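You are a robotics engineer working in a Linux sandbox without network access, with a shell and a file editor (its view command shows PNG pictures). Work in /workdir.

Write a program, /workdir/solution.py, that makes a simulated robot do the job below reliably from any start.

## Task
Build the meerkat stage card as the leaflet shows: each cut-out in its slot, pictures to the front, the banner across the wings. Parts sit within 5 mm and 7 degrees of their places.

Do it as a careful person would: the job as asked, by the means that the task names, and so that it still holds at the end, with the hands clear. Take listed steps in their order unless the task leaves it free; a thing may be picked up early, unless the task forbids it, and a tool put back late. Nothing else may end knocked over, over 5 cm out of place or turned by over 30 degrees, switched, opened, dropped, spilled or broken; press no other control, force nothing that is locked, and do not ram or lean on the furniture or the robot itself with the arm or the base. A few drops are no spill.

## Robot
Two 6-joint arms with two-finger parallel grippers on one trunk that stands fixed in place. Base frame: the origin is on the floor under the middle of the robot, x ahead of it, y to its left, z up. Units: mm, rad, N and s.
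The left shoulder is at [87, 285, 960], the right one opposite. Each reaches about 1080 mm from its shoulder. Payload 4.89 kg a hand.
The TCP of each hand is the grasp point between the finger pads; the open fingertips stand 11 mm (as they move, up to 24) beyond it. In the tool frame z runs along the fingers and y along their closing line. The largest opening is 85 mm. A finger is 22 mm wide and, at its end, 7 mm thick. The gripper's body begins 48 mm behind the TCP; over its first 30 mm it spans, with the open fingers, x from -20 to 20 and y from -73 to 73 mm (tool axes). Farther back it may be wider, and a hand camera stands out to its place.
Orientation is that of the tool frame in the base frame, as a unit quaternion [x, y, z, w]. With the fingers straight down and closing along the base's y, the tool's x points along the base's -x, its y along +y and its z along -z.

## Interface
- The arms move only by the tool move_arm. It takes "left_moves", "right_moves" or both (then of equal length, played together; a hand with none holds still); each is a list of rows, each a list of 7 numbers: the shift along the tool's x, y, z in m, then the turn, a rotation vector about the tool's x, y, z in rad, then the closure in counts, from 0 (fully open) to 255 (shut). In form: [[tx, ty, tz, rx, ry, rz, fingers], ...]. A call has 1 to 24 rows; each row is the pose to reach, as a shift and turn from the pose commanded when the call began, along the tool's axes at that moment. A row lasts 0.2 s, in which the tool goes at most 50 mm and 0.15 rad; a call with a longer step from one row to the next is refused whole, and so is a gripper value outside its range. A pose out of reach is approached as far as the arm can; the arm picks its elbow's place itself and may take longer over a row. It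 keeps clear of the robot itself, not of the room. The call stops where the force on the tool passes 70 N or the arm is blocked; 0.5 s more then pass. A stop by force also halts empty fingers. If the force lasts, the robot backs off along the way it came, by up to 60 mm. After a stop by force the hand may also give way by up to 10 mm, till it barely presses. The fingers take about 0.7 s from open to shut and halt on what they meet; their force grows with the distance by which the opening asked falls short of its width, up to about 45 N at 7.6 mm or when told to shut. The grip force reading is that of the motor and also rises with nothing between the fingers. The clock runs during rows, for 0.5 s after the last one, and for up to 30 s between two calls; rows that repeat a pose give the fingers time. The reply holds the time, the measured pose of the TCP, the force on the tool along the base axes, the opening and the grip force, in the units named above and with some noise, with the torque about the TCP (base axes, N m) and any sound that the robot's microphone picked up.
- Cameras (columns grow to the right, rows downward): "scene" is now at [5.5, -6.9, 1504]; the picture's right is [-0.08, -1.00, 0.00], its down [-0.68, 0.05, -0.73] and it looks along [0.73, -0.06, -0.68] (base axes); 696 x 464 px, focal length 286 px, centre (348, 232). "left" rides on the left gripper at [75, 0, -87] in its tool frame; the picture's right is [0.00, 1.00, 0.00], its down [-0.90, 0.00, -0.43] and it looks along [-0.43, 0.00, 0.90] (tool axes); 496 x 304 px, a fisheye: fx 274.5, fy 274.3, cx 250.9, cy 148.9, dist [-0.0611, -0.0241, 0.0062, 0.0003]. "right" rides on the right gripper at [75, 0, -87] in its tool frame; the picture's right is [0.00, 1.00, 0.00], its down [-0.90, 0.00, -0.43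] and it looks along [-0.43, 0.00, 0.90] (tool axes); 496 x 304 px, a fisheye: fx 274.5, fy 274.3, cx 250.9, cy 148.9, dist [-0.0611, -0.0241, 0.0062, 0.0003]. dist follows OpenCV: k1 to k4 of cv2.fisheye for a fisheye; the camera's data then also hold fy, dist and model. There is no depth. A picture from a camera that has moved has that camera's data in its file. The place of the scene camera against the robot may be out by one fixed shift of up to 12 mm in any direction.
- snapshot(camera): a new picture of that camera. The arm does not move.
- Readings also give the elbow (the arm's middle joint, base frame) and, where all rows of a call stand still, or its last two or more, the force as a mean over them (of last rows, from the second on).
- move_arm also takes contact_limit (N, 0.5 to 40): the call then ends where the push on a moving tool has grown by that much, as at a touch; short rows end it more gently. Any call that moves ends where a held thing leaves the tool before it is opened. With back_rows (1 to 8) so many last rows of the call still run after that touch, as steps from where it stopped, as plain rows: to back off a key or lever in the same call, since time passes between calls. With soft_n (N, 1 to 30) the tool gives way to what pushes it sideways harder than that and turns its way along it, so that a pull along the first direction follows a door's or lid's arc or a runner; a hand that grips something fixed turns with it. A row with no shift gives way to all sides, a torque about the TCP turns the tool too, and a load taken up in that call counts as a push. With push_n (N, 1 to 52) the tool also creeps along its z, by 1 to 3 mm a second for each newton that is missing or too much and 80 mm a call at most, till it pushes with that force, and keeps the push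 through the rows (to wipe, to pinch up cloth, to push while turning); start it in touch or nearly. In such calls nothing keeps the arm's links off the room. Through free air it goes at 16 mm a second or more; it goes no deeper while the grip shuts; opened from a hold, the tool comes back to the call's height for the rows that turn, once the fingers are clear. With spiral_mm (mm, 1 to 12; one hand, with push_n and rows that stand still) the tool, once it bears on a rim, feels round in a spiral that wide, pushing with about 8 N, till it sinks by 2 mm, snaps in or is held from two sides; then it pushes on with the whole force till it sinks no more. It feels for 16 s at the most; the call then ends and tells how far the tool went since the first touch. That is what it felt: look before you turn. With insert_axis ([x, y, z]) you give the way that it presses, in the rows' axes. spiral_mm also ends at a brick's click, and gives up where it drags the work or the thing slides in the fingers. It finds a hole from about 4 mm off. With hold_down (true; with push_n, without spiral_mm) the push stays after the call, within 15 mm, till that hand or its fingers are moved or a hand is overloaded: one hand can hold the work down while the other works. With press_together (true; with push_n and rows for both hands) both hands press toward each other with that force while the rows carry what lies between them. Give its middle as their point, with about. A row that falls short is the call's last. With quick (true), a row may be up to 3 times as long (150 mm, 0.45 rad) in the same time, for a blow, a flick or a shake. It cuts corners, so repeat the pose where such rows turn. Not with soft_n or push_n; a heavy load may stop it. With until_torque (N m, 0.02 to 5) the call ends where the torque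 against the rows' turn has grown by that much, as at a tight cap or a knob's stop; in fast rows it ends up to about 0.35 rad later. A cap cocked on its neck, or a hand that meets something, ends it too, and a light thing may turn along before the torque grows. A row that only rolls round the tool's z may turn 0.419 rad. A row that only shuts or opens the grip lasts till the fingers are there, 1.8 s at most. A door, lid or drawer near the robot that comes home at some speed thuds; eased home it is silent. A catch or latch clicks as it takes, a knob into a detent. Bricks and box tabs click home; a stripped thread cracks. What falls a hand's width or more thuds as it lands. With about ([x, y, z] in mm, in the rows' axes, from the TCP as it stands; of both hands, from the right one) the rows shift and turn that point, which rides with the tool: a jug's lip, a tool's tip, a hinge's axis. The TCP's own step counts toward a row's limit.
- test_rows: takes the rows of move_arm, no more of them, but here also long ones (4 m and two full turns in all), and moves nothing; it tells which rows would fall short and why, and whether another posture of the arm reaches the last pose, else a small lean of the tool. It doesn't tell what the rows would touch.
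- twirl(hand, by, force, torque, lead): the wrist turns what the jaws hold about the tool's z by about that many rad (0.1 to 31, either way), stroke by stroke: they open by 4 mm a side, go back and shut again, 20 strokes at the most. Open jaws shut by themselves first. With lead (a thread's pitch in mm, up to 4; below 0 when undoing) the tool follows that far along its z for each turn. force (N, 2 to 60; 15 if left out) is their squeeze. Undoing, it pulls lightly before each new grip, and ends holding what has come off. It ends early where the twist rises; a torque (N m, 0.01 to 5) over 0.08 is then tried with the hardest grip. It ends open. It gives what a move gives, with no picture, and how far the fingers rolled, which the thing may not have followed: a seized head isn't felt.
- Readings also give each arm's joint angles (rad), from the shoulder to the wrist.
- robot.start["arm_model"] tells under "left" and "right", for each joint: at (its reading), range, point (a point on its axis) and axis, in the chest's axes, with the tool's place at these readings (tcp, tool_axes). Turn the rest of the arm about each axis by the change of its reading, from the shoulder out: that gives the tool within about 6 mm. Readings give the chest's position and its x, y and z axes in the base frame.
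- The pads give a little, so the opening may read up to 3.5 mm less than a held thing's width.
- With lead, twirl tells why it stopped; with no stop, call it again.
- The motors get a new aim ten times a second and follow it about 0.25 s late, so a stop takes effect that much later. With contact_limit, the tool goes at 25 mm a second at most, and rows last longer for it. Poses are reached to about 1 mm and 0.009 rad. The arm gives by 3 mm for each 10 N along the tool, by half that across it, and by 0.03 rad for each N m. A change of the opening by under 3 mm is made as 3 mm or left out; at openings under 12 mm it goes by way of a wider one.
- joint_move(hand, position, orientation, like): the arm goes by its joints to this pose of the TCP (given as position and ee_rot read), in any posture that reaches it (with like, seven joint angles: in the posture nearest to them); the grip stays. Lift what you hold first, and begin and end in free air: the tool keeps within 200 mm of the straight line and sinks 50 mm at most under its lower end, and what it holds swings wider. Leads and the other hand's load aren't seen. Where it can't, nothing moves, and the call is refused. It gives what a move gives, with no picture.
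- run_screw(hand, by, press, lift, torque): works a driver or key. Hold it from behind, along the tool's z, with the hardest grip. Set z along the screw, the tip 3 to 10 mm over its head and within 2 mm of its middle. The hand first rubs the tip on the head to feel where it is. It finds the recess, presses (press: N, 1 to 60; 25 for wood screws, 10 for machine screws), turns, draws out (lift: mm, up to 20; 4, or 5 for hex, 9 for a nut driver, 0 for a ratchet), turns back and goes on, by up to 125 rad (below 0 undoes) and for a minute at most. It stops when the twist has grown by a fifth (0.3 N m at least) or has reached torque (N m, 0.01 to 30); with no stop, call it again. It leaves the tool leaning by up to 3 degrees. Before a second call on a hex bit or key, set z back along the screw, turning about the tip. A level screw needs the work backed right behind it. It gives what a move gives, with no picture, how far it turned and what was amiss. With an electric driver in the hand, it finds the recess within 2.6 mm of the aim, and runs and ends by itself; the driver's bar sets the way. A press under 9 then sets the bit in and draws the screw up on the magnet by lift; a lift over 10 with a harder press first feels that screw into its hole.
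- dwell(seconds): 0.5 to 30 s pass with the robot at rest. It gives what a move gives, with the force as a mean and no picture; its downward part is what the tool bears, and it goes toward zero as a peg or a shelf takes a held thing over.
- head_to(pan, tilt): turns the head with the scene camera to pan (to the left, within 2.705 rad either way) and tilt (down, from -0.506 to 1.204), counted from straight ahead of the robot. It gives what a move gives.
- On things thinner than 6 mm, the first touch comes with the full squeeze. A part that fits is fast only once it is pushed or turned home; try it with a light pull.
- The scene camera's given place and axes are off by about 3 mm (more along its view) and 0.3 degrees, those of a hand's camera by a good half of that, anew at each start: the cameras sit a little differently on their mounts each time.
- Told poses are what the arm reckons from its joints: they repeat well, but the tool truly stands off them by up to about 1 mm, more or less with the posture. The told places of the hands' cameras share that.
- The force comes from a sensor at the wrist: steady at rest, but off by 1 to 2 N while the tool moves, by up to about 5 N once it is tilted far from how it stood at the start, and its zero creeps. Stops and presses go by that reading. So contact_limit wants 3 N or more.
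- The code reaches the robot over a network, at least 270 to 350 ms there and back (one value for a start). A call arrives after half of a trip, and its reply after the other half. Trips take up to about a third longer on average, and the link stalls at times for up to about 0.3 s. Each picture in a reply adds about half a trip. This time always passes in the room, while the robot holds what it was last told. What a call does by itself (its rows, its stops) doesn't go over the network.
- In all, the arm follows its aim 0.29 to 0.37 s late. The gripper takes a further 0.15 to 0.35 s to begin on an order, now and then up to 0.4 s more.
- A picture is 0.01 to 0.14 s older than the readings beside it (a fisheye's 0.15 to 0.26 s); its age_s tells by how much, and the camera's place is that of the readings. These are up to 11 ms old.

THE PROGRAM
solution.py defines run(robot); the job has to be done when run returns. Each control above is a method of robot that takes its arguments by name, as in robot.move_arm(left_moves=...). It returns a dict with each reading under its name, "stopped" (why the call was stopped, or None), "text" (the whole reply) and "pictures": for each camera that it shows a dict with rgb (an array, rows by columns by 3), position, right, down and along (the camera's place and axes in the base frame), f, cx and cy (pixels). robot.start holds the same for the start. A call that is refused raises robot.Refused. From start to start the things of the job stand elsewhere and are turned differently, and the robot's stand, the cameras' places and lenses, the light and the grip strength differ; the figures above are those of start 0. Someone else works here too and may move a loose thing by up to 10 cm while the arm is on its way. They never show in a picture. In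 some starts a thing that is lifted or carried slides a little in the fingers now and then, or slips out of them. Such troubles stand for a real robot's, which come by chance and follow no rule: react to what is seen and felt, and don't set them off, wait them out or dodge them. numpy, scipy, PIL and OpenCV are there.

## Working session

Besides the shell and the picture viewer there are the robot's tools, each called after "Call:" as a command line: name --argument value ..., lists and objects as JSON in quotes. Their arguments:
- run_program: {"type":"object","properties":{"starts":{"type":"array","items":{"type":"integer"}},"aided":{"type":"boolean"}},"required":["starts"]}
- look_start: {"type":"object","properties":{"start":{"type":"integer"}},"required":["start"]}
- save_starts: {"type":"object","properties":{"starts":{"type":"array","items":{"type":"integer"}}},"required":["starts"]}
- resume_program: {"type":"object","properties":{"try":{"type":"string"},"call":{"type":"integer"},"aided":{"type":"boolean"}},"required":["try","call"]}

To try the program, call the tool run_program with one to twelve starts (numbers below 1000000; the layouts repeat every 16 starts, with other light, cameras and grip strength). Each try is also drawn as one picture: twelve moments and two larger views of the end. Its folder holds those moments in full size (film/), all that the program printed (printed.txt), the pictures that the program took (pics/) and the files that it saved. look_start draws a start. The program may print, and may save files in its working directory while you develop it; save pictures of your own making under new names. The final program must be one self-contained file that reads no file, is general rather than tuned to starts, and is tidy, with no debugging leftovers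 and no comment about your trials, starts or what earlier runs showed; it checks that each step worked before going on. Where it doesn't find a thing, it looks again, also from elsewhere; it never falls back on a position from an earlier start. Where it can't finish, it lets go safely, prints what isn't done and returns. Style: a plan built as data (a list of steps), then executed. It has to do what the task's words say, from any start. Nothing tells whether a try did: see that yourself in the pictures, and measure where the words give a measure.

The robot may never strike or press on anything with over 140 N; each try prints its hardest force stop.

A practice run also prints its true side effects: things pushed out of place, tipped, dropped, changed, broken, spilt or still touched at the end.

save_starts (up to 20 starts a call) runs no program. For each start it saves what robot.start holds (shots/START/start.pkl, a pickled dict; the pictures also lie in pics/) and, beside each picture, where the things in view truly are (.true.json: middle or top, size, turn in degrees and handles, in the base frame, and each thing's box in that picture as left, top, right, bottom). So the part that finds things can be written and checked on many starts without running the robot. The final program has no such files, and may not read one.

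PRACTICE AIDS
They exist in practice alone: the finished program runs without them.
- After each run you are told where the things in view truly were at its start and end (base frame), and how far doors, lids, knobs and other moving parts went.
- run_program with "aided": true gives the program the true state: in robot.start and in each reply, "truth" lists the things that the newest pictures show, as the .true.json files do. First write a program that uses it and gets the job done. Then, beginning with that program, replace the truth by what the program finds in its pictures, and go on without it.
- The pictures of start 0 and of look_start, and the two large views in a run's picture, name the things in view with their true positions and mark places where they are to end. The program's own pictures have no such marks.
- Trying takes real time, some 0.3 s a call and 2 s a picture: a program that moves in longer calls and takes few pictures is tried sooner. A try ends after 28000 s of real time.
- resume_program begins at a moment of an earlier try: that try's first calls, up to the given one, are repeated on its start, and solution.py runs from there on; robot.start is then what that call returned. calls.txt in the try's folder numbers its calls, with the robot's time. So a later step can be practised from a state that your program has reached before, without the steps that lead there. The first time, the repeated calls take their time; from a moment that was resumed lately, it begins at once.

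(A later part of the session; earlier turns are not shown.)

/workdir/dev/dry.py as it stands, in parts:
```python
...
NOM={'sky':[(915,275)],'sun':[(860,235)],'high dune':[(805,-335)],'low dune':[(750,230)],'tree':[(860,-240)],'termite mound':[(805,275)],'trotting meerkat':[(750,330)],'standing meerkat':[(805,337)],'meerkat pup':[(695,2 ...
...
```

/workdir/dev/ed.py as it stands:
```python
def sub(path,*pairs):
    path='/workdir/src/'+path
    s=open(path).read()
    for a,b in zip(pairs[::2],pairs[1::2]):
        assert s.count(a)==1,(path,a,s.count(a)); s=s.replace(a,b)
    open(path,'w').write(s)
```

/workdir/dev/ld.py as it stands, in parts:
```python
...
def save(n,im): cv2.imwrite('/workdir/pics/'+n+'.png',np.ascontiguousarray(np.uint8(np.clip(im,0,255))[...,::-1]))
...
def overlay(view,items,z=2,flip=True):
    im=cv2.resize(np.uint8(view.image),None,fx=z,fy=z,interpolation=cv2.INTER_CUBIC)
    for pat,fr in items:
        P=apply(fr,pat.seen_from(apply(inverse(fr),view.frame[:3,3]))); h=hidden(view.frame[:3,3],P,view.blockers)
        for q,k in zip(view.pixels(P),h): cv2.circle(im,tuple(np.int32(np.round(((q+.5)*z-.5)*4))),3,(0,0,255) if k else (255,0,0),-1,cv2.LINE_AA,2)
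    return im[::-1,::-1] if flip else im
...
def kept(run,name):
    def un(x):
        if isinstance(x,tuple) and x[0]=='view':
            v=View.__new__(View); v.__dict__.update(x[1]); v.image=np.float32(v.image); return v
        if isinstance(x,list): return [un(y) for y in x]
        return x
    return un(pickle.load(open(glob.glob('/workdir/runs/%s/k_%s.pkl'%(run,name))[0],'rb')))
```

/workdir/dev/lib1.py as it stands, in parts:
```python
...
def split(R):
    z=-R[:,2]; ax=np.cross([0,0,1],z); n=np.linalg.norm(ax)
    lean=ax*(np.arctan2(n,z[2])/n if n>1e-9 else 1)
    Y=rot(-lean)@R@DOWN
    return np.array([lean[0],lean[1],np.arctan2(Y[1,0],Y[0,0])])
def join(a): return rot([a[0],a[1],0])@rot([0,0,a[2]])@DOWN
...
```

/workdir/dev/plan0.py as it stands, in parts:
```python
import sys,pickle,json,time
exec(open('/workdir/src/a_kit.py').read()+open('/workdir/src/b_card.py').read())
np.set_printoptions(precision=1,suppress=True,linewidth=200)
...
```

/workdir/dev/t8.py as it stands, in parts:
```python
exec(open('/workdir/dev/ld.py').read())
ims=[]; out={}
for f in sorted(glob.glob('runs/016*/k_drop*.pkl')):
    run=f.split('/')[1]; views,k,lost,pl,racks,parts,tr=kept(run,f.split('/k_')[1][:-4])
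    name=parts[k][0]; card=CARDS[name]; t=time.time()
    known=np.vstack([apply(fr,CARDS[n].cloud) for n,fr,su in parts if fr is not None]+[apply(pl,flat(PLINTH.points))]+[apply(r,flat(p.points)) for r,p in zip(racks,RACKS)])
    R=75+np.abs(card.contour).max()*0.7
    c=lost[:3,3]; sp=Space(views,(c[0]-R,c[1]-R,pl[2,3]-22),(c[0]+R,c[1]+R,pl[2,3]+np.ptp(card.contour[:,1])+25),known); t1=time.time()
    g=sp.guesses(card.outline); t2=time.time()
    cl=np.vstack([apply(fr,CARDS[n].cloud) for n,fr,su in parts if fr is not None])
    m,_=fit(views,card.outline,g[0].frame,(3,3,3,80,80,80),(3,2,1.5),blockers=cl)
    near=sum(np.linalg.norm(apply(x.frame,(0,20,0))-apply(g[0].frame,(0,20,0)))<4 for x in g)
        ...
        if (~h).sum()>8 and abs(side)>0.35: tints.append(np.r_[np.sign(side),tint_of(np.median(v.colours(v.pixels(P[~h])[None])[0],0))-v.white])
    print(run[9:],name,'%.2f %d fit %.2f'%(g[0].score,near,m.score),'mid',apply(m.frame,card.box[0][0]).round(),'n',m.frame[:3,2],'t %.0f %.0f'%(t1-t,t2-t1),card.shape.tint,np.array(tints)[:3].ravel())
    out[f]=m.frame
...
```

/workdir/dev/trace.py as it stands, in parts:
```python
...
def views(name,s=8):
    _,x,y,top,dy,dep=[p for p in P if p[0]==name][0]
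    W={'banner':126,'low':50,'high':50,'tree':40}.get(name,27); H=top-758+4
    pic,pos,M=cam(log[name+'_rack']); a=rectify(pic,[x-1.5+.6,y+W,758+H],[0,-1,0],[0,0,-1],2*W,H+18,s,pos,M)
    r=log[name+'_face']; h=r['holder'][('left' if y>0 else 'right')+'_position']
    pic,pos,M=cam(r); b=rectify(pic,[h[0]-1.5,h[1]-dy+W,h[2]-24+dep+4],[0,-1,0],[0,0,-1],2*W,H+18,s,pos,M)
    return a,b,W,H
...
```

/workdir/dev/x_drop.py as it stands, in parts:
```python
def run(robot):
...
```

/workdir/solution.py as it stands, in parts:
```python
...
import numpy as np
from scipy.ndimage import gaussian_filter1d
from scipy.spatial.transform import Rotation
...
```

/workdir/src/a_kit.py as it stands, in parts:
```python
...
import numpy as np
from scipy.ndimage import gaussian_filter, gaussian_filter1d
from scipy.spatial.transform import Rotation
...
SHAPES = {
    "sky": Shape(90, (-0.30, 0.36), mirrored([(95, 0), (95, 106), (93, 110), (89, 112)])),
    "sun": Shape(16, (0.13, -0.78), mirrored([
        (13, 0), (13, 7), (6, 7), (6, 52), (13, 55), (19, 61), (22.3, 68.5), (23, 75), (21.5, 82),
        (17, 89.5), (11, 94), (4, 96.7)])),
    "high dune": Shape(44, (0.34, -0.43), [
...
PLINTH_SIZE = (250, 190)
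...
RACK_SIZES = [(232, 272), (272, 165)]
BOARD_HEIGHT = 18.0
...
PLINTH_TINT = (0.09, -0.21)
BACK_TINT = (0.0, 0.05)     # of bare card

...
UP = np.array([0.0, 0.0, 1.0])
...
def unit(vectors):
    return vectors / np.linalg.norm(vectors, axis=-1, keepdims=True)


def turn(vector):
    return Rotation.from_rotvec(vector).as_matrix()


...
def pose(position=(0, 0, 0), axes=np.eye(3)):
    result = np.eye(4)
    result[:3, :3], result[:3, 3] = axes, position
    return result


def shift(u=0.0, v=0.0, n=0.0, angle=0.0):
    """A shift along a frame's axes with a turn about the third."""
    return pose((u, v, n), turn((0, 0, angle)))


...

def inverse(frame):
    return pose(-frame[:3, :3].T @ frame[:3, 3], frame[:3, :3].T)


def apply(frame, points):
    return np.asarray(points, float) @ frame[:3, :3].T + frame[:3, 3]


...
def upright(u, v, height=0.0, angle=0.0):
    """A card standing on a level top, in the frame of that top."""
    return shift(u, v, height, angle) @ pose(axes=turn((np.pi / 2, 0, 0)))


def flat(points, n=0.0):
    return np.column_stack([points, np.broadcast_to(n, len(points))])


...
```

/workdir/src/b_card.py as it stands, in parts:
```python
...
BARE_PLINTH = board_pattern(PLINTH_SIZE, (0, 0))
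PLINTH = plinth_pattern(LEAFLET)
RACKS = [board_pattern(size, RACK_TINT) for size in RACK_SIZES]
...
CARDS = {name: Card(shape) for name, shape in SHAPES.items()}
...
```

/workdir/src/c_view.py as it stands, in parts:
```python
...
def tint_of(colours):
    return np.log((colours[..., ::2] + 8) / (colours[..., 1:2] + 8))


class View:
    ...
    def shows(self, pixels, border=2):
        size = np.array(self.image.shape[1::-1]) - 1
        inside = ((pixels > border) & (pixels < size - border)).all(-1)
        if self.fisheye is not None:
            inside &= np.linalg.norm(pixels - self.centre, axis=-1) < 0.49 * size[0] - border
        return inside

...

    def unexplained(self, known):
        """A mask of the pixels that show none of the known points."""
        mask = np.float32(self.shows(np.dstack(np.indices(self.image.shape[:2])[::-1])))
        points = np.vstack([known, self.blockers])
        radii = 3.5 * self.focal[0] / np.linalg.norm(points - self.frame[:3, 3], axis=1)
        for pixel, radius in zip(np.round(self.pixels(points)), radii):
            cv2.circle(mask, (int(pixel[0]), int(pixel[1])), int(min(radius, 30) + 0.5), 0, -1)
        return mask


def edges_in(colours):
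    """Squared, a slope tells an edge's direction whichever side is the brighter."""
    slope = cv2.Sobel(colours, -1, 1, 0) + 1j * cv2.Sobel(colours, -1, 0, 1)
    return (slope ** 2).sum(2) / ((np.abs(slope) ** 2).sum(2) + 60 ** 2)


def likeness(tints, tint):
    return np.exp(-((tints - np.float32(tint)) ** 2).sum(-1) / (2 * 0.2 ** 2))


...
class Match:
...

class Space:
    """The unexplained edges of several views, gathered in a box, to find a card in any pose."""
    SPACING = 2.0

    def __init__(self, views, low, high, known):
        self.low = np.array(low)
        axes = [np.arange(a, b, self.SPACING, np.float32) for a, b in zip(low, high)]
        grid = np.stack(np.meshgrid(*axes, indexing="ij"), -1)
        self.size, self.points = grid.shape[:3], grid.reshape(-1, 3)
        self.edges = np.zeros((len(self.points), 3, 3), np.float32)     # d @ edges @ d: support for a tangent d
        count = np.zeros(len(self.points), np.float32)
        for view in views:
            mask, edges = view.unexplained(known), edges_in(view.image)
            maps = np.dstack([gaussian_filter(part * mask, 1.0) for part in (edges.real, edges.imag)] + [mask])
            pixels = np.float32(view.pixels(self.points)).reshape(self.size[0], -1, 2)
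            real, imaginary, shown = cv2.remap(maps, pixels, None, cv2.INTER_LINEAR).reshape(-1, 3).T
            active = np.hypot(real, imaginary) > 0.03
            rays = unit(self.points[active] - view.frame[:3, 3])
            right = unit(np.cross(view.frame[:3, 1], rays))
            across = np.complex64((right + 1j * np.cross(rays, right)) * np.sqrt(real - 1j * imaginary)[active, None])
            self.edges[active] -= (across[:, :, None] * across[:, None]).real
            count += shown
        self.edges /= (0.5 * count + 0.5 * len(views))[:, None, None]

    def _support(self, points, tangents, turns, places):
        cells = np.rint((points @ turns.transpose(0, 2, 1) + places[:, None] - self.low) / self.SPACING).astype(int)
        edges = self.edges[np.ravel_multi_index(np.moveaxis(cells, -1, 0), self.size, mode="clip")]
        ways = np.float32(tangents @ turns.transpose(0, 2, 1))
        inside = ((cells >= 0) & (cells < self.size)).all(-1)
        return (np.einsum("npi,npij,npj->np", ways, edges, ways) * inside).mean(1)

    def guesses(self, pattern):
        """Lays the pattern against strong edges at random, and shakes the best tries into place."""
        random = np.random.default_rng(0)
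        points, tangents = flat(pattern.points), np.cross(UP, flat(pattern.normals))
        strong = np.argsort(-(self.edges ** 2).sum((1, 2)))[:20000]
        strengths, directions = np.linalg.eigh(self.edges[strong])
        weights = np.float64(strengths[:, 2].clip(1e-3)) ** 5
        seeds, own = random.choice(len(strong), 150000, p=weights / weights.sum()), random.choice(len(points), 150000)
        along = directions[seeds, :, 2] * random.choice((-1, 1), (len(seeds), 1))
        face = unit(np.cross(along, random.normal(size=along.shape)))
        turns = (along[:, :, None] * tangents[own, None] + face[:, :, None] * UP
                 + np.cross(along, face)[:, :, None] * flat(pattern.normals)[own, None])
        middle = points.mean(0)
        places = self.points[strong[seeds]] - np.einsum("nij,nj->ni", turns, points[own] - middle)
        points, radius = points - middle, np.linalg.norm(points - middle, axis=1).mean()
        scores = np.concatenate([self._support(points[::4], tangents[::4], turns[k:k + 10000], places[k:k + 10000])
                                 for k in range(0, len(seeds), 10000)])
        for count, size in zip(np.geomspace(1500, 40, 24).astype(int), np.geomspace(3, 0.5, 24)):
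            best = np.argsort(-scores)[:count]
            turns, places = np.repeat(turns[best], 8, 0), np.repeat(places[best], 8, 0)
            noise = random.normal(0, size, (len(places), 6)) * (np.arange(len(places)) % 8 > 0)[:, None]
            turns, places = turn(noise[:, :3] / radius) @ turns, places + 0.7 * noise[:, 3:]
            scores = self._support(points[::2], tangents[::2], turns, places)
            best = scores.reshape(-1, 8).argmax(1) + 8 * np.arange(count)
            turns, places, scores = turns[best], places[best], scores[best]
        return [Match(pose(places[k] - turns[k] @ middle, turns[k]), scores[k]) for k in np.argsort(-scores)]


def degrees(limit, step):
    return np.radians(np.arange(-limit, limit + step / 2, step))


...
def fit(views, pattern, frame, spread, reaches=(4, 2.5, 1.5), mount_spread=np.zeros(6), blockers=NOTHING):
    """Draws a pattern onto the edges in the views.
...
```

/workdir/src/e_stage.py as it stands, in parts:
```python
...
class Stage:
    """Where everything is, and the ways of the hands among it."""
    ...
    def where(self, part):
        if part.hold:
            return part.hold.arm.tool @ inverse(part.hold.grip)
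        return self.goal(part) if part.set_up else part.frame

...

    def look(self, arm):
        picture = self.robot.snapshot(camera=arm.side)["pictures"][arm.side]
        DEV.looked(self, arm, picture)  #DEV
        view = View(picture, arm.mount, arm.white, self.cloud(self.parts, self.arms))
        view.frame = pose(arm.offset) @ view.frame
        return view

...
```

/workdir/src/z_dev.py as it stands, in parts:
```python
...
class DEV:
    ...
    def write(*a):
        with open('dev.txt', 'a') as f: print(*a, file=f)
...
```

View /workdir/pics/a.png

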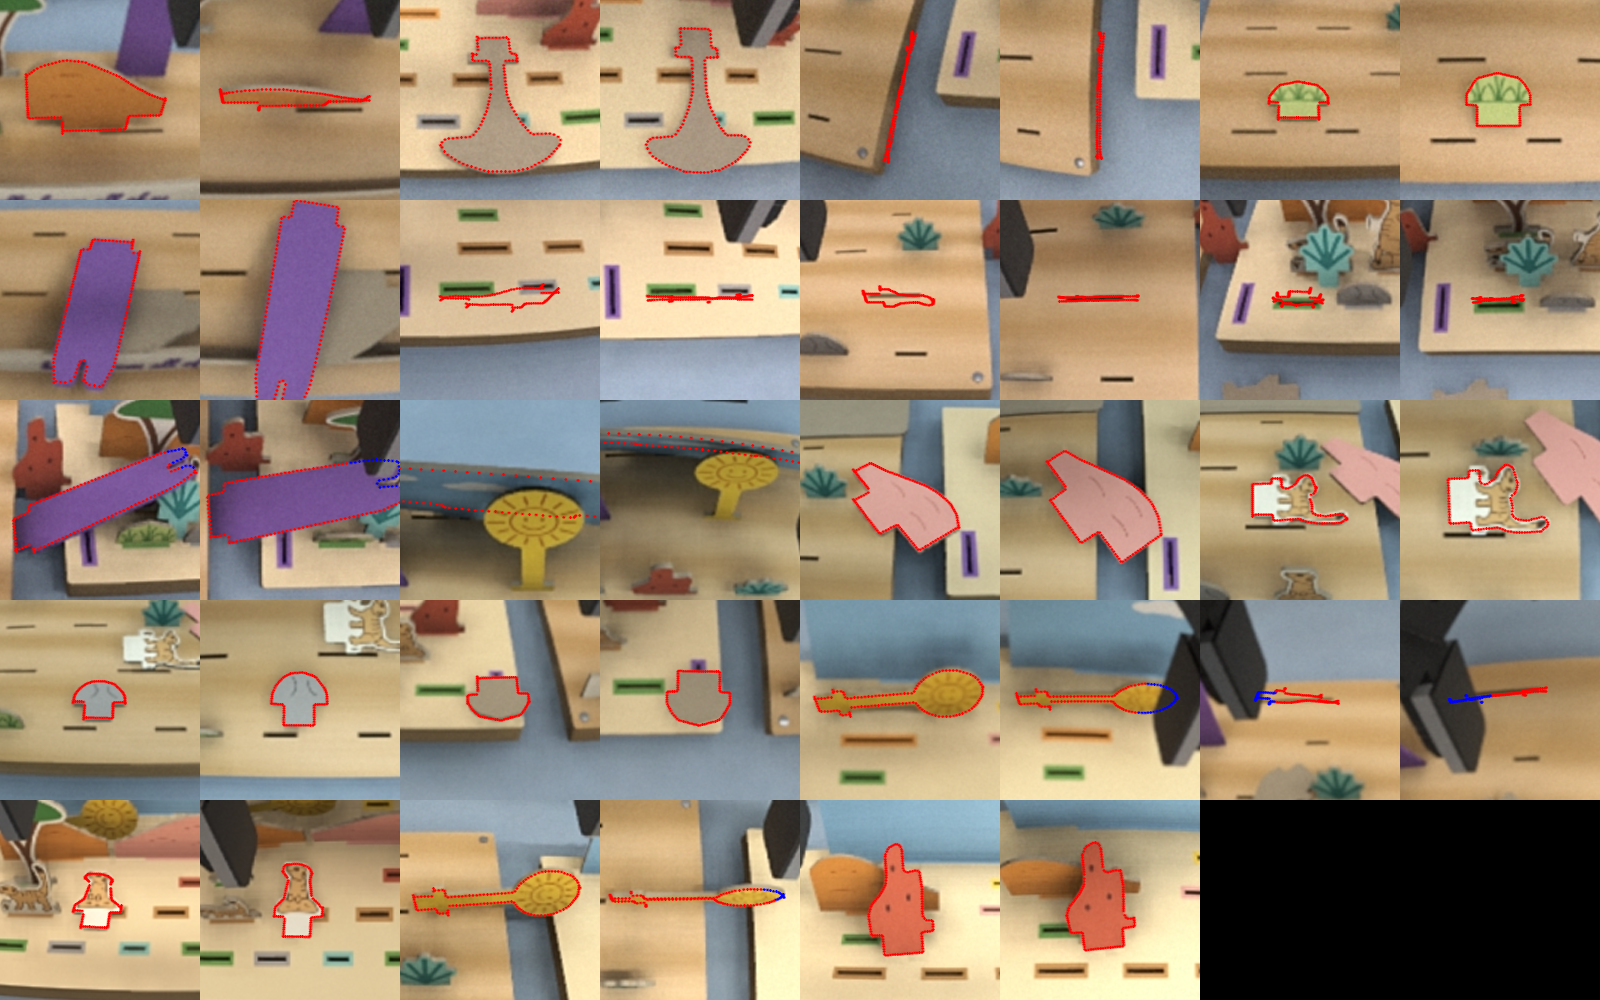

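```bash
cd /workdir && python3 - <<'E'
exec(open('dev/ed.py').read())
s=open('src/c_view.py').read()
i=s.index('class Space:'); j=s.index('def degrees(')
s=s[:i]+'''class Space:
    """The unexplained edges and tints of several views, gathered in a box, to find a card in any pose."""
    SPACING = 2.0
    TRIES = 200000

    def __init__(self, views, card, low, high, known, ground):
        self.card, self.low = card, np.array(low)
        self.eyes = np.array([view.frame[:3, 3] for view in views])
        axes = [np.arange(a, b, self.SPACING, np.float32) for a, b in zip(low, high)]
        grid = np.stack(np.meshgrid(*axes, indexing="ij"), -1)
        self.size, self.points = grid.shape[:3], grid.reshape(-1, 3)
        self.edges = np.zeros((len(self.points), 3, 3), np.float32)     # d @ edges @ d: support for a tangent d
        self.tints = np.zeros((len(self.points), len(views), 2), np.float32)    # likeness to the back, the face
        for k, view in enumerate(views):
            edges, tints = edges_in(view.image), tint_of(view.image) - view.white
            maps = np.dstack([edges.real, edges.imag, likeness(tints, card.outline.tint), likeness(tints, card.whole.tint)])
            maps = cv2.GaussianBlur(np.float32(maps * view.unexplained(known)[..., None]), None, 1.0)
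            pixels = np.float32(view.pixels(self.points)).reshape(self.size[0], -1, 2)
            values = cv2.remap(maps, pixels, None, cv2.INTER_LINEAR).reshape(-1, 4)
            self.tints[:, k], edges = values[:, 2:], values[:, 0] - 1j * values[:, 1]
            active = np.abs(edges) > 0.03
            rays = unit(self.points[active] - self.eyes[k])
            right = unit(np.cross(view.frame[:3, 1], rays))
            across = np.complex64((right + 1j * np.cross(rays, right)) * np.sqrt(edges[active, None]))
            self.edges[active] -= (across[:, :, None] * across[:, None]).real / len(views)
        self.edges[self.points[:, 2] < ground(self.points) - 2] = -0.4 * np.eye(3)

    def _at(self, volume, points):
        cells = np.moveaxis(np.rint((points - self.low) / self.SPACING).astype(int), -1, 0)
        return volume[np.ravel_multi_index(cells, self.size, mode="clip")]

    def support(self, turns, places, thinning=1):
        """How well each of these frames of the card agrees with the views."""
        outline, spun = self.card.outline, turns.transpose(0, 2, 1)
        points, normals = flat(outline.points[::thinning]), flat(outline.normals[::thinning])
        tangents = np.float32(np.cross(UP, normals) @ spun)
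        edges = np.einsum("npi,npij,npj->n", tangents, self._at(self.edges, points @ spun + places[:, None]), tangents)
        inner, around = (self._at(self.tints, group @ spun + places[:, None]).mean(1)
                         for group in (flat(outline.inner[::thinning]), (points + 6 * normals)[::3]))
        facing = np.einsum("nvi,ni->nv", unit(self.eyes - places[:, None]), turns[:, :, 2])
        tints = np.where(facing > 0, *(inner - 0.6 * around).transpose(2, 0, 1)[::-1])
        return edges / len(points) + 0.4 * (np.abs(facing) * tints).mean(1)

    def best(self):
        """Lays the card against strong edges at random, and shakes the best tries into place."""
        random = np.random.default_rng(0)
        points, normals = flat(self.card.outline.points), flat(self.card.outline.normals)
        tinted = self.tints.max(2).mean(1)
        strong = np.argsort(-((self.edges ** 2).sum((1, 2)) * (self.edges.trace(0, 1, 2) > -0.1) * tinted))[:20000]
        strengths, directions = np.linalg.eigh(self.edges[strong])
        weights = np.float64(strengths[:, 2].clip(1e-3)) ** 3
        seeds = random.choice(len(strong), self.TRIES, p=weights / weights.sum())
        own = random.choice(len(points), self.TRIES)
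        along = directions[seeds, :, 2] * random.choice((-1, 1), (self.TRIES, 1))
        face = unit(np.cross(along, random.normal(size=along.shape)))
        turns = (along[:, :, None] * np.cross(UP, normals)[own, None] + face[:, :, None] * UP
                 + np.cross(along, face)[:, :, None] * normals[own, None])
        places = self.points[strong[seeds]] - np.einsum("nij,nj->ni", turns, points[own])
        scores = np.hstack([self.support(*batch, 4) for batch in zip(np.split(turns, 40), np.split(places, 40))])
        middle = points.mean(0)
        radius = np.linalg.norm(points - middle, axis=1).mean()
        for count, size in zip(np.geomspace(2000, 30, 40).astype(int), np.geomspace(3, 0.4, 40)):
            best = np.argsort(-scores)[:count].repeat(8)
            noise = random.normal(0, size, (len(best), 6)) * (np.arange(len(best)) % 8 > 0)[:, None]
            middles = places[best] + turns[best] @ middle + 0.7 * noise[:, 3:]
            turns = turn(noise[:, :3] / radius) @ turns[best]
            places = middles - turns @ middle
            scores = self.support(turns, places, 2)
            best = scores.reshape(-1, 8).argmax(1) + 8 * np.arange(count)
            turns, places, scores = turns[best], places[best], scores[best]
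        frame = pose(places[scores.argmax()], turns[scores.argmax()])
        frames = np.array([frame, frame @ pose(axes=turn((0, np.pi, 0)))])
        scores = self.support(frames[:, :3, :3], frames[:, :3, 3])
        return Match(frames[scores.argmax()], scores.max())


'''+s[j:]
open('src/c_view.py','w').write(s)
sub('a_kit.py','import gaussian_filter, gaussian_filter1d','import gaussian_filter1d','BACK_TINT = (0.0, 0.05) ','BACK_TINT = (-0.01, 0.07)')
sub('e_stage.py','''    def look(self, arm):''','''    def boards(self):
        return zip([self.plinth, *self.racks], [PLINTH_SIZE, *RACK_SIZES])

    def ground(self, points):
        """The height of the board or the table under each point."""
        on_board = [(np.abs(apply(inverse(frame), points)[:, :2]) < np.divide(size, 2)).all(1)
                    for frame, size in self.boards()]
        return self.level - BOARD_HEIGHT * ~np.any(on_board, 0)

    def look(self, arm):''')
s=open('dev/t8.py').read()
s=s.replace("sp=Space(views,(","S.plinth,S.racks,S.level=pl,racks,pl[2,3]; sp=Space(views,card,(").replace("+25),known)","+25),known,S.ground)").replace("g=sp.guesses(card.outline)","g=[sp.best()]").replace("ims=[]; out={}","ims=[]; out={}\nclass RB: start=pickle.load(open('/workdir/shots/0/start.pkl','rb'))\nS=Stage(RB)")
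s=s.replace("[apply(r,flat(p.points)) for r,p in zip(racks,RACKS)]","[apply(r,flat(p.points,h)) for r,p in zip([pl,*racks],[BARE_PLINTH,*RACKS]) for h in (0,-18)]").replace(",card.shape.tint,np.array(tints)[:3].ravel())",")")
open('dev/t8.py','w').write(s)
E
python3 dev/t8.py
```

```text
24 high dune 0.31 1 fit 0.52 mid [ 806. -309.  790.] n [-0.99 -0.05  0.14] t 1 4
24 tree 0.45 1 fit 0.79 mid [770. -13. 762.] n [-0.01 -0.02 -1.  ] t 2 4
24 standing meerkat 0.28 1 fit 0.38 mid [860.  53. 766.] n [ 0.55  0.1  -0.83] t 2 4
24 grass 0.54 1 fit 0.88 mid [722. 305. 761.] n [-0.02 -0.01  1.  ] t 1 2
24 wing 0.55 1 fit 0.93 mid [ 787. -273.  778.] n [-0.25 -0.05 -0.97] t 4 4
25 termite mound 0.32 1 fit 0.33 mid [805. 248. 772.] n [ 0.93  0.01 -0.36] t 1 3
25 meerkat pup 0.48 1 fit 0.85 mid [740.  90. 742.] n [ 0.08 -0.08 -0.99] t 1 3
25 aloe 0.30 1 fit 0.43 mid [746.  78. 743.] n [-0.09  0.05 -0.99] t 1 3
25 wing 0.32 1 fit 0.58 mid [830. 100. 776.] n [-0.1   0.49  0.87] t 4 4
29 sky 0.29 1 fit 0.17 mid [928. 200. 762.] n [-0.04  0.   -1.  ] t 3 4
29 low dune 0.52 1 fit 0.92 mid [849. 108. 761.] n [-0.01  0.01  1.  ] t 1 3
29 trotting meerkat 0.69 1 fit 0.78 mid [823. 164. 760.] n [-0.02 -0.03  1.  ] t 1 3
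29 boulder 0.61 1 fit 0.94 mid [768. 213. 762.] n [-0.04 -0.01  1.  ] t 1 2
29 grass 0.35 1 fit 0.79 mid [ 797. -159.  759.] n [ 0.08 -0.09 -0.99] t 1 2
30 sun 0.45 1 fit 0.74 mid [862.  34. 776.] n [-1.    0.03  0.08] t 2 4
30 termite mound 0.44 1 fit 0.83 mid [801. 261. 761.] n [ 0.03  0.04 -1.  ] t 2 4
30 meerkat pup 0.61 1 fit 0.81 mid [796.   5. 760.] n [ 0.03 -0.05  1.  ] t 1 3
37 sun 0.36 1 fit 0.75 mid [857. 218. 775.] n [-1.    0.01  0.07] t 3 4
37 termite mound 0.37 1 fit 0.86 mid [826.  81. 785.] n [-0.68 -0.08  0.72] t 1 4
```

View /workdir/pics/a.png

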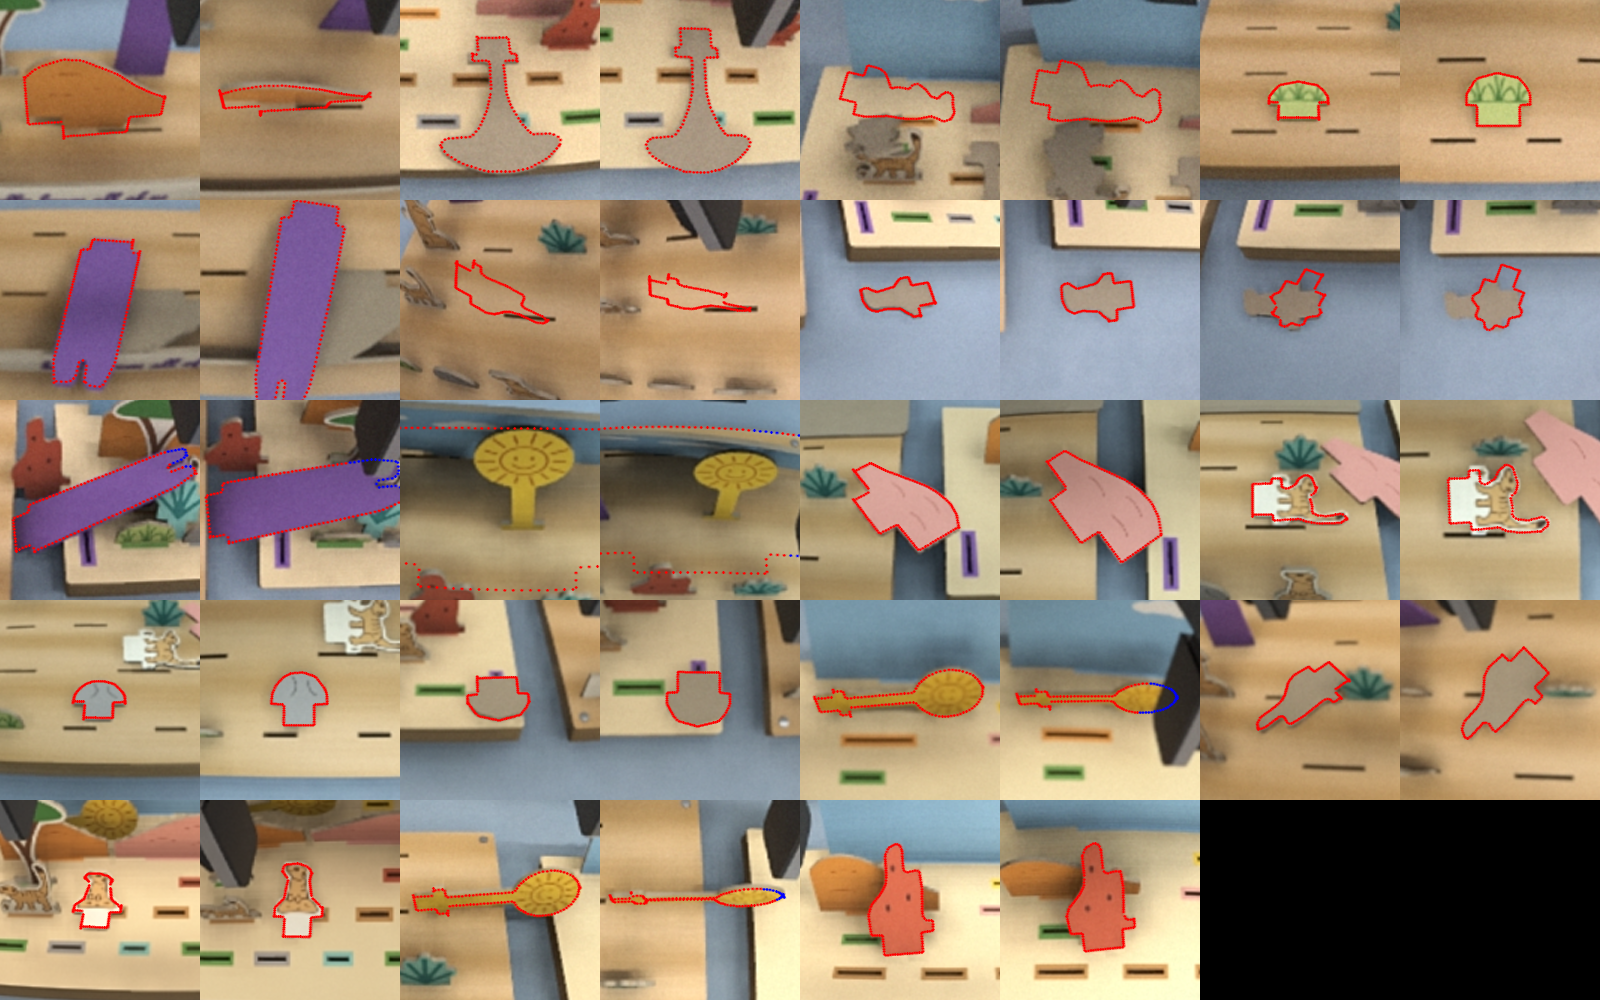

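```bash
cd /workdir && python3 - <<'E'
exec(open('dev/ed.py').read())
s=open('src/c_view.py').read()
i=s.index("        for count, size in zip(np.geomspace(2000"); j=s.index('def degrees(')
s=s[:i]+'''        for count, size in zip(np.geomspace(2000, 16, 40).astype(int), np.geomspace(3, 0.4, 40)):
            order = np.argsort(-scores)
            kinds = np.round(np.hstack([(places + turns @ middle) / 12, 1.5 * turns[:, :, 1], 1.5 * turns[:, :, 2]]))
            best = order[np.sort(np.unique(kinds[order[:4000]], axis=0, return_index=True)[1])[:count]].repeat(8)
            noise = random.normal(0, size, (len(best), 6)) * (np.arange(len(best)) % 8 > 0)[:, None]
            middles = places[best] + turns[best] @ middle + 0.7 * noise[:, 3:]
            turns = turn(noise[:, :3] / radius) @ turns[best]
            places = middles - turns @ middle
            scores = self.support(turns, places, 2)
            best = scores.reshape(-1, 8).argmax(1) + np.arange(0, len(scores), 8)
            turns, places, scores = turns[best], places[best], scores[best]
        return [pose(place, axes) @ flip for place, axes in zip(places, turns) for flip in (np.eye(4), TURNED_OVER)]


'''+s[j:]
s=s.replace('    def best(self):\n        """Lays','    def guesses(self):\n        """Lays').replace('inner - 0.6 * around','inner - 0.8 * around')
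s=s.replace('''            maps = cv2.GaussianBlur(np.float32(maps * view.unexplained(known)[..., None]), None, 1.0)
''','''            mask = view.unexplained(known)
            maps = cv2.GaussianBlur(np.float32(maps * mask[..., None]), None, 1.0)
''').replace('''            self.edges[active] -= (across[:, :, None] * across[:, None]).real / len(views)
''','''            self.edges[active] -= (across[:, :, None] * across[:, None]).real
            seen += cv2.remap(mask, pixels, None, cv2.INTER_LINEAR).ravel()
        self.edges /= (0.6 * seen + 0.4 * len(views))[:, None, None]
''').replace('''        for k, view in enumerate(views):
            edges, tints''','''        seen = np.zeros(len(self.points), np.float32)
        for k, view in enumerate(views):
            edges, tints''')
open('src/c_view.py','w').write(s)
sub('a_kit.py','''def inverse(frame):''','''TURNED_OVER = pose(axes=turn((0, np.pi, 0)))


def inverse(frame):''')
s=open('dev/t8.py').read()
s=s.replace("g=[sp.best()]","g=sp.guesses()")
i=s.index("    m,_=fit(");j=s.index("    out[f]")
s=s[:i]+'''    G=np.array(g); sup=sp.support(G[:,:3,:3],G[:,:3,3]); order=np.argsort(-sup)[:14]
    ms=[fit(views,card.outline,G[i],(3,3,3,80,80,80),(3,2,1.5),blockers=cl)[0] for i in order]
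    F=np.array([m.frame for m in ms]); sup=sp.support(F[:,:3,:3],F[:,:3,3]); sc=np.array([m.score for m in ms])
    truth=[x for x in (tr or []) if name.split()[-1] in x.get('name','')]
    o=np.argsort(-(sup+0.5*sc)); m=ms[o[0]]; mids=np.array([apply(x.frame,card.box[0][0]) for x in ms])
    far=[i for i in o if np.linalg.norm(mids[i]-mids[o[0]])>8][:1]
    print(run[9:],name,' | '.join('%.2f %.2f %s'%(sup[i],sc[i],mids[i].round().astype(int)) for i in [o[0]]+far),'lost',c.round().astype(int),'t %.0f'%(time.time()-t))
'''+s[j:]
open('dev/t8.py','w').write(s)
E
python3 dev/t8.py
```

```text
24 high dune 0.25 0.61 [ 807 -308  790] | 0.25 0.51 [ 757 -259  780] lost [ 811 -271  813] t 6
24 tree 0.40 0.81 [770 -13 762] | 0.21 0.45 [884  47 767] lost [821  25 853] t 8
24 standing meerkat 0.25 0.67 [806  65 783] | 0.23 0.51 [745  71 761] lost [786  34 835] t 7
24 grass 0.47 0.88 [722 305 761] | 0.28 0.57 [743 229 775] lost [702 302 788] t 3
24 wing 0.55 0.93 [ 788 -273  778] | 0.34 0.41 [ 785 -272  763] lost [ 820 -258  787] t 8
25 termite mound 0.28 0.40 [805 240 775] | 0.29 0.34 [804 250 774] lost [861 103 818] t 6
25 meerkat pup 0.39 0.84 [740  90 743] | 0.26 0.59 [850 288 766] lost [757 180 791] t 5
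25 aloe 0.24 0.45 [746  78 742] | 0.21 0.42 [737  83 745] lost [813   7 851] t 5
25 wing 0.34 0.66 [830 101 776] | 0.27 0.27 [830 109 774] lost [822 144 787] t 9
29 sky 0.23 0.38 [935 203 814] | 0.28 0.24 [732   9 785] lost [963 190 788] t 8
29 low dune 0.50 0.93 [849 108 761] | 0.35 0.77 [910 190 775] lost [830  87 797] t 5
29 trotting meerkat 0.63 0.81 [823 164 760] | 0.32 0.52 [909 219 774] lost [810 175 810] t 5
29 boulder 0.54 0.94 [768 213 762] | 0.35 0.62 [817 179 762] lost [752 194 788] t 4
29 grass 0.36 0.80 [ 797 -159  760] | 0.29 0.42 [ 793 -117  760] lost [ 805 -120  788] t 3
30 sun 0.43 0.76 [862  34 776] | 0.31 0.44 [863  40 791] lost [866  46 788] t 6
30 termite mound 0.38 0.80 [801 261 761] | 0.35 0.78 [905 266 769] lost [808 172 823] t 6
30 meerkat pup 0.57 0.81 [796   5 760] | 0.34 0.58 [794   3 769] lost [786 -45 789] t 6
37 sun 0.37 0.76 [857 218 775] | 0.33 0.40 [941 300 759] lost [859 255 787] t 8
37 termite mound 0.38 0.86 [826  81 785] | 0.23 0.43 [818  90 762] lost [811  52 798] t 7
```

```bash
cd /workdir && cat > dev/t9.py <<'E'
exec(open('/workdir/dev/ld.py').read())
class RB: start=pickle.load(open('/workdir/shots/0/start.pkl','rb'))
S=Stage(RB); ims=[]
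for run,key,G in (('016_start25','drop04',pose((862,141,757))@shift(angle=-np.pi/2)@upright(0,0)),('016_start25','drop10',pose((810,46,769))@shift(angle=-np.pi/2-0.1)@upright(0,0)@pose(axes=turn((-0.9,0,0))))):
    views,k,lost,pl,racks,parts,tr=kept(run,key); name=parts[k][0]; card=CARDS[name]
    cl=np.vstack([apply(fr,CARDS[n].cloud) for n,fr,su in parts if fr is not None])
    known=np.vstack([cl,apply(pl,flat(PLINTH.points))]+[apply(r,flat(p.points,h)) for r,p in zip([pl,*racks],[BARE_PLINTH,*RACKS]) for h in (0,-18)])
    R=75+np.abs(card.contour).max()*0.7;c=lost[:3,3];S.plinth,S.racks,S.level=pl,racks,pl[2,3]
    sp=Space(views,card,(c[0]-R,c[1]-R,pl[2,3]-22),(c[0]+R,c[1]+R,pl[2,3]+np.ptp(card.contour[:,1])+25),known,S.ground)
    m=fit(views,card.outline,G,(4,4,4,200,200,200),(8,6,4,3,2,1.5),blockers=cl)[0]
    print(m.score,sp.support(m.frame[None,:3,:3],m.frame[None,:3,3]),m.frame[:3,3])
    row=[]
    for v in views:
        v.image*=(0.5+0.5*v.unexplained(known))[...,None]
        im=overlay(v,[(card.outline,m.frame)],2,flip=False); q=np.int32(np.clip(v.pixels(apply(m.frame,card.box[0][0]))*2,(110,110),(880,498)))
        row.append(im[q[1]-110:q[1]+110,q[0]-110:q[0]+110][::-1,::-1])
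    ims.append(np.hstack(row))
save('a',np.vstack(ims))
E
python3 dev/t9.py
```

```text
0.6563047721856229 [0.17] [857.91 137.77 758.17]
0.4617185432907187 [0.04] [810.57  44.6  768.16]
```

View /workdir/pics/a.png

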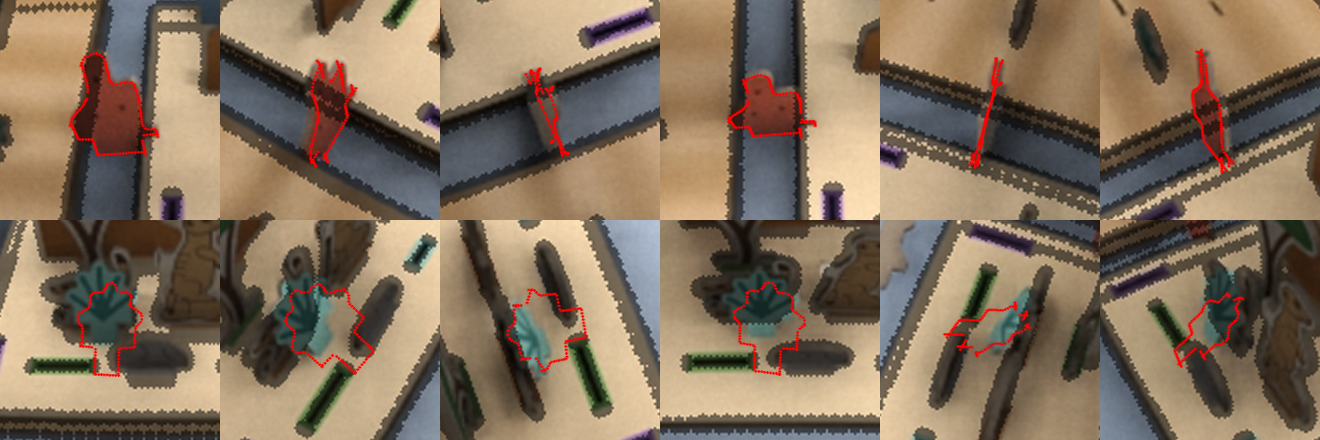

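```bash
cd /workdir && python3 - <<'E'
exec(open('dev/ed.py').read())
s=open('src/c_view.py').read()
i=s.index("    def unexplained(self, known):"); j=s.index('def edges_in(')
s=s[:i]+'''    def free_range(self, known):
        """For each pixel, how far the sight reaches before it meets one of the known points."""
        ranges = np.float32(5000 * self.shows(np.dstack(np.indices(self.image.shape[:2])[::-1])))
        points = np.vstack([known, self.blockers])
        spots = zip(np.linalg.norm(points - self.frame[:3, 3], axis=1), np.int32(np.round(self.pixels(points))).tolist())
        for span, pixel in sorted(spots, reverse=True):
            cv2.circle(ranges, pixel, round(min(3.5 * self.focal[0] / span, 30)), span, -1)
        return ranges


'''+s[j:]
i=s.index("            mask = view.unexplained(known)"); j=s.index("            active = np.abs(edges)")
s=s[:i]+'''            pixels = np.float32(view.pixels(self.points)).reshape(self.size[0], -1, 2)
            spare = (cv2.remap(view.free_range(known), pixels, None, cv2.INTER_NEAREST).ravel()
                     - np.linalg.norm(self.points - self.eyes[k], axis=1))
            weight = 0.6 * (spare > 2) + 0.4 * (spare > 1000)
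            values = cv2.remap(cv2.GaussianBlur(np.float32(maps), None, 1.0), pixels, None, cv2.INTER_LINEAR)
            values = values.reshape(-1, 4) * weight[:, None]
            self.tints[:, k], edges = values[:, 2:], values[:, 0] - 1j * values[:, 1]
'''+s[j:]
s=s.replace("            seen += cv2.remap(mask, pixels, None, cv2.INTER_LINEAR).ravel()\n","            seen += weight\n")
open('src/c_view.py','w').write(s)
s=open('dev/t8.py').read()
s=s.replace("    R=75+","    known=np.vstack([known]+[apply(pose((x+pl[0,3]-820,y+pl[1,3],758)),[(0,d,0) for d in np.arange(-SHAPES[n].tab/2,SHAPES[n].tab/2+1,3)]) for n,L in NOM.items() for x,y in L])\n    R=75+")
s=s.replace("ims=[]; out={}","ims=[]; out={}; exec([l for l in open('dev/dry.py') if l.startswith('NOM')][0])")
open('dev/t8.py','w').write(s)
E
python3 dev/t8.py
```

```text
24 high dune 0.27 0.56 [ 806 -308  790] | 0.26 0.48 [ 756 -285  780] lost [ 811 -271  813] t 7
24 tree 0.46 0.80 [770 -13 762] | 0.24 0.41 [883  30 775] lost [821  25 853] t 9
24 standing meerkat 0.26 0.68 [806  65 783] | 0.24 0.53 [769  70 763] lost [786  34 835] t 9
24 grass 0.47 0.89 [722 305 761] | 0.25 0.57 [702 305 759] lost [702 302 788] t 5
24 wing 0.58 0.94 [ 788 -273  778] | 0.45 0.32 [ 796 -275  775] lost [ 820 -258  787] t 11
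25 termite mound 0.23 0.54 [967 240 788] | 0.22 0.54 [963 231 793] lost [861 103 818] t 8
25 meerkat pup 0.38 0.87 [740  90 744] | 0.26 0.55 [801  57 769] lost [757 180 791] t 6
25 aloe 0.20 0.54 [830  53 787] | 0.24 0.44 [746  78 743] lost [813   7 851] t 6
25 wing 0.41 0.67 [830 101 776] | 0.32 0.43 [831  90 783] lost [822 144 787] t 11
29 sky 0.30 0.26 [734  21 808] | 0.24 0.28 [736  40 823] lost [963 190 788] t 9
29 low dune 0.56 0.93 [849 108 761] | 0.33 0.66 [911 199 775] lost [830  87 797] t 7
29 trotting meerkat 0.63 0.81 [823 164 760] | 0.28 0.42 [904 142 759] lost [810 175 810] t 6
29 boulder 0.54 0.94 [768 213 762] | 0.34 0.59 [816 179 765] lost [752 194 788] t 5
29 grass 0.43 0.78 [ 797 -159  759] | 0.32 0.40 [ 793 -116  761] lost [ 805 -120  788] t 5
30 sun 0.46 0.74 [862  34 776] | 0.33 0.37 [862  25 781] lost [866  46 788] t 9
30 termite mound 0.37 0.82 [801 261 761] | 0.26 0.45 [786  35 774] lost [808 172 823] t 7
30 meerkat pup 0.57 0.81 [796   5 760] | 0.29 0.45 [754  80 774] lost [786 -45 789] t 6
37 sun 0.39 0.69 [857 218 774] | 0.30 0.56 [942 269 757] lost [859 255 787] t 9
37 termite mound 0.50 0.86 [826  81 785] | 0.27 0.42 [815  88 774] lost [811  52 798] t 8
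```

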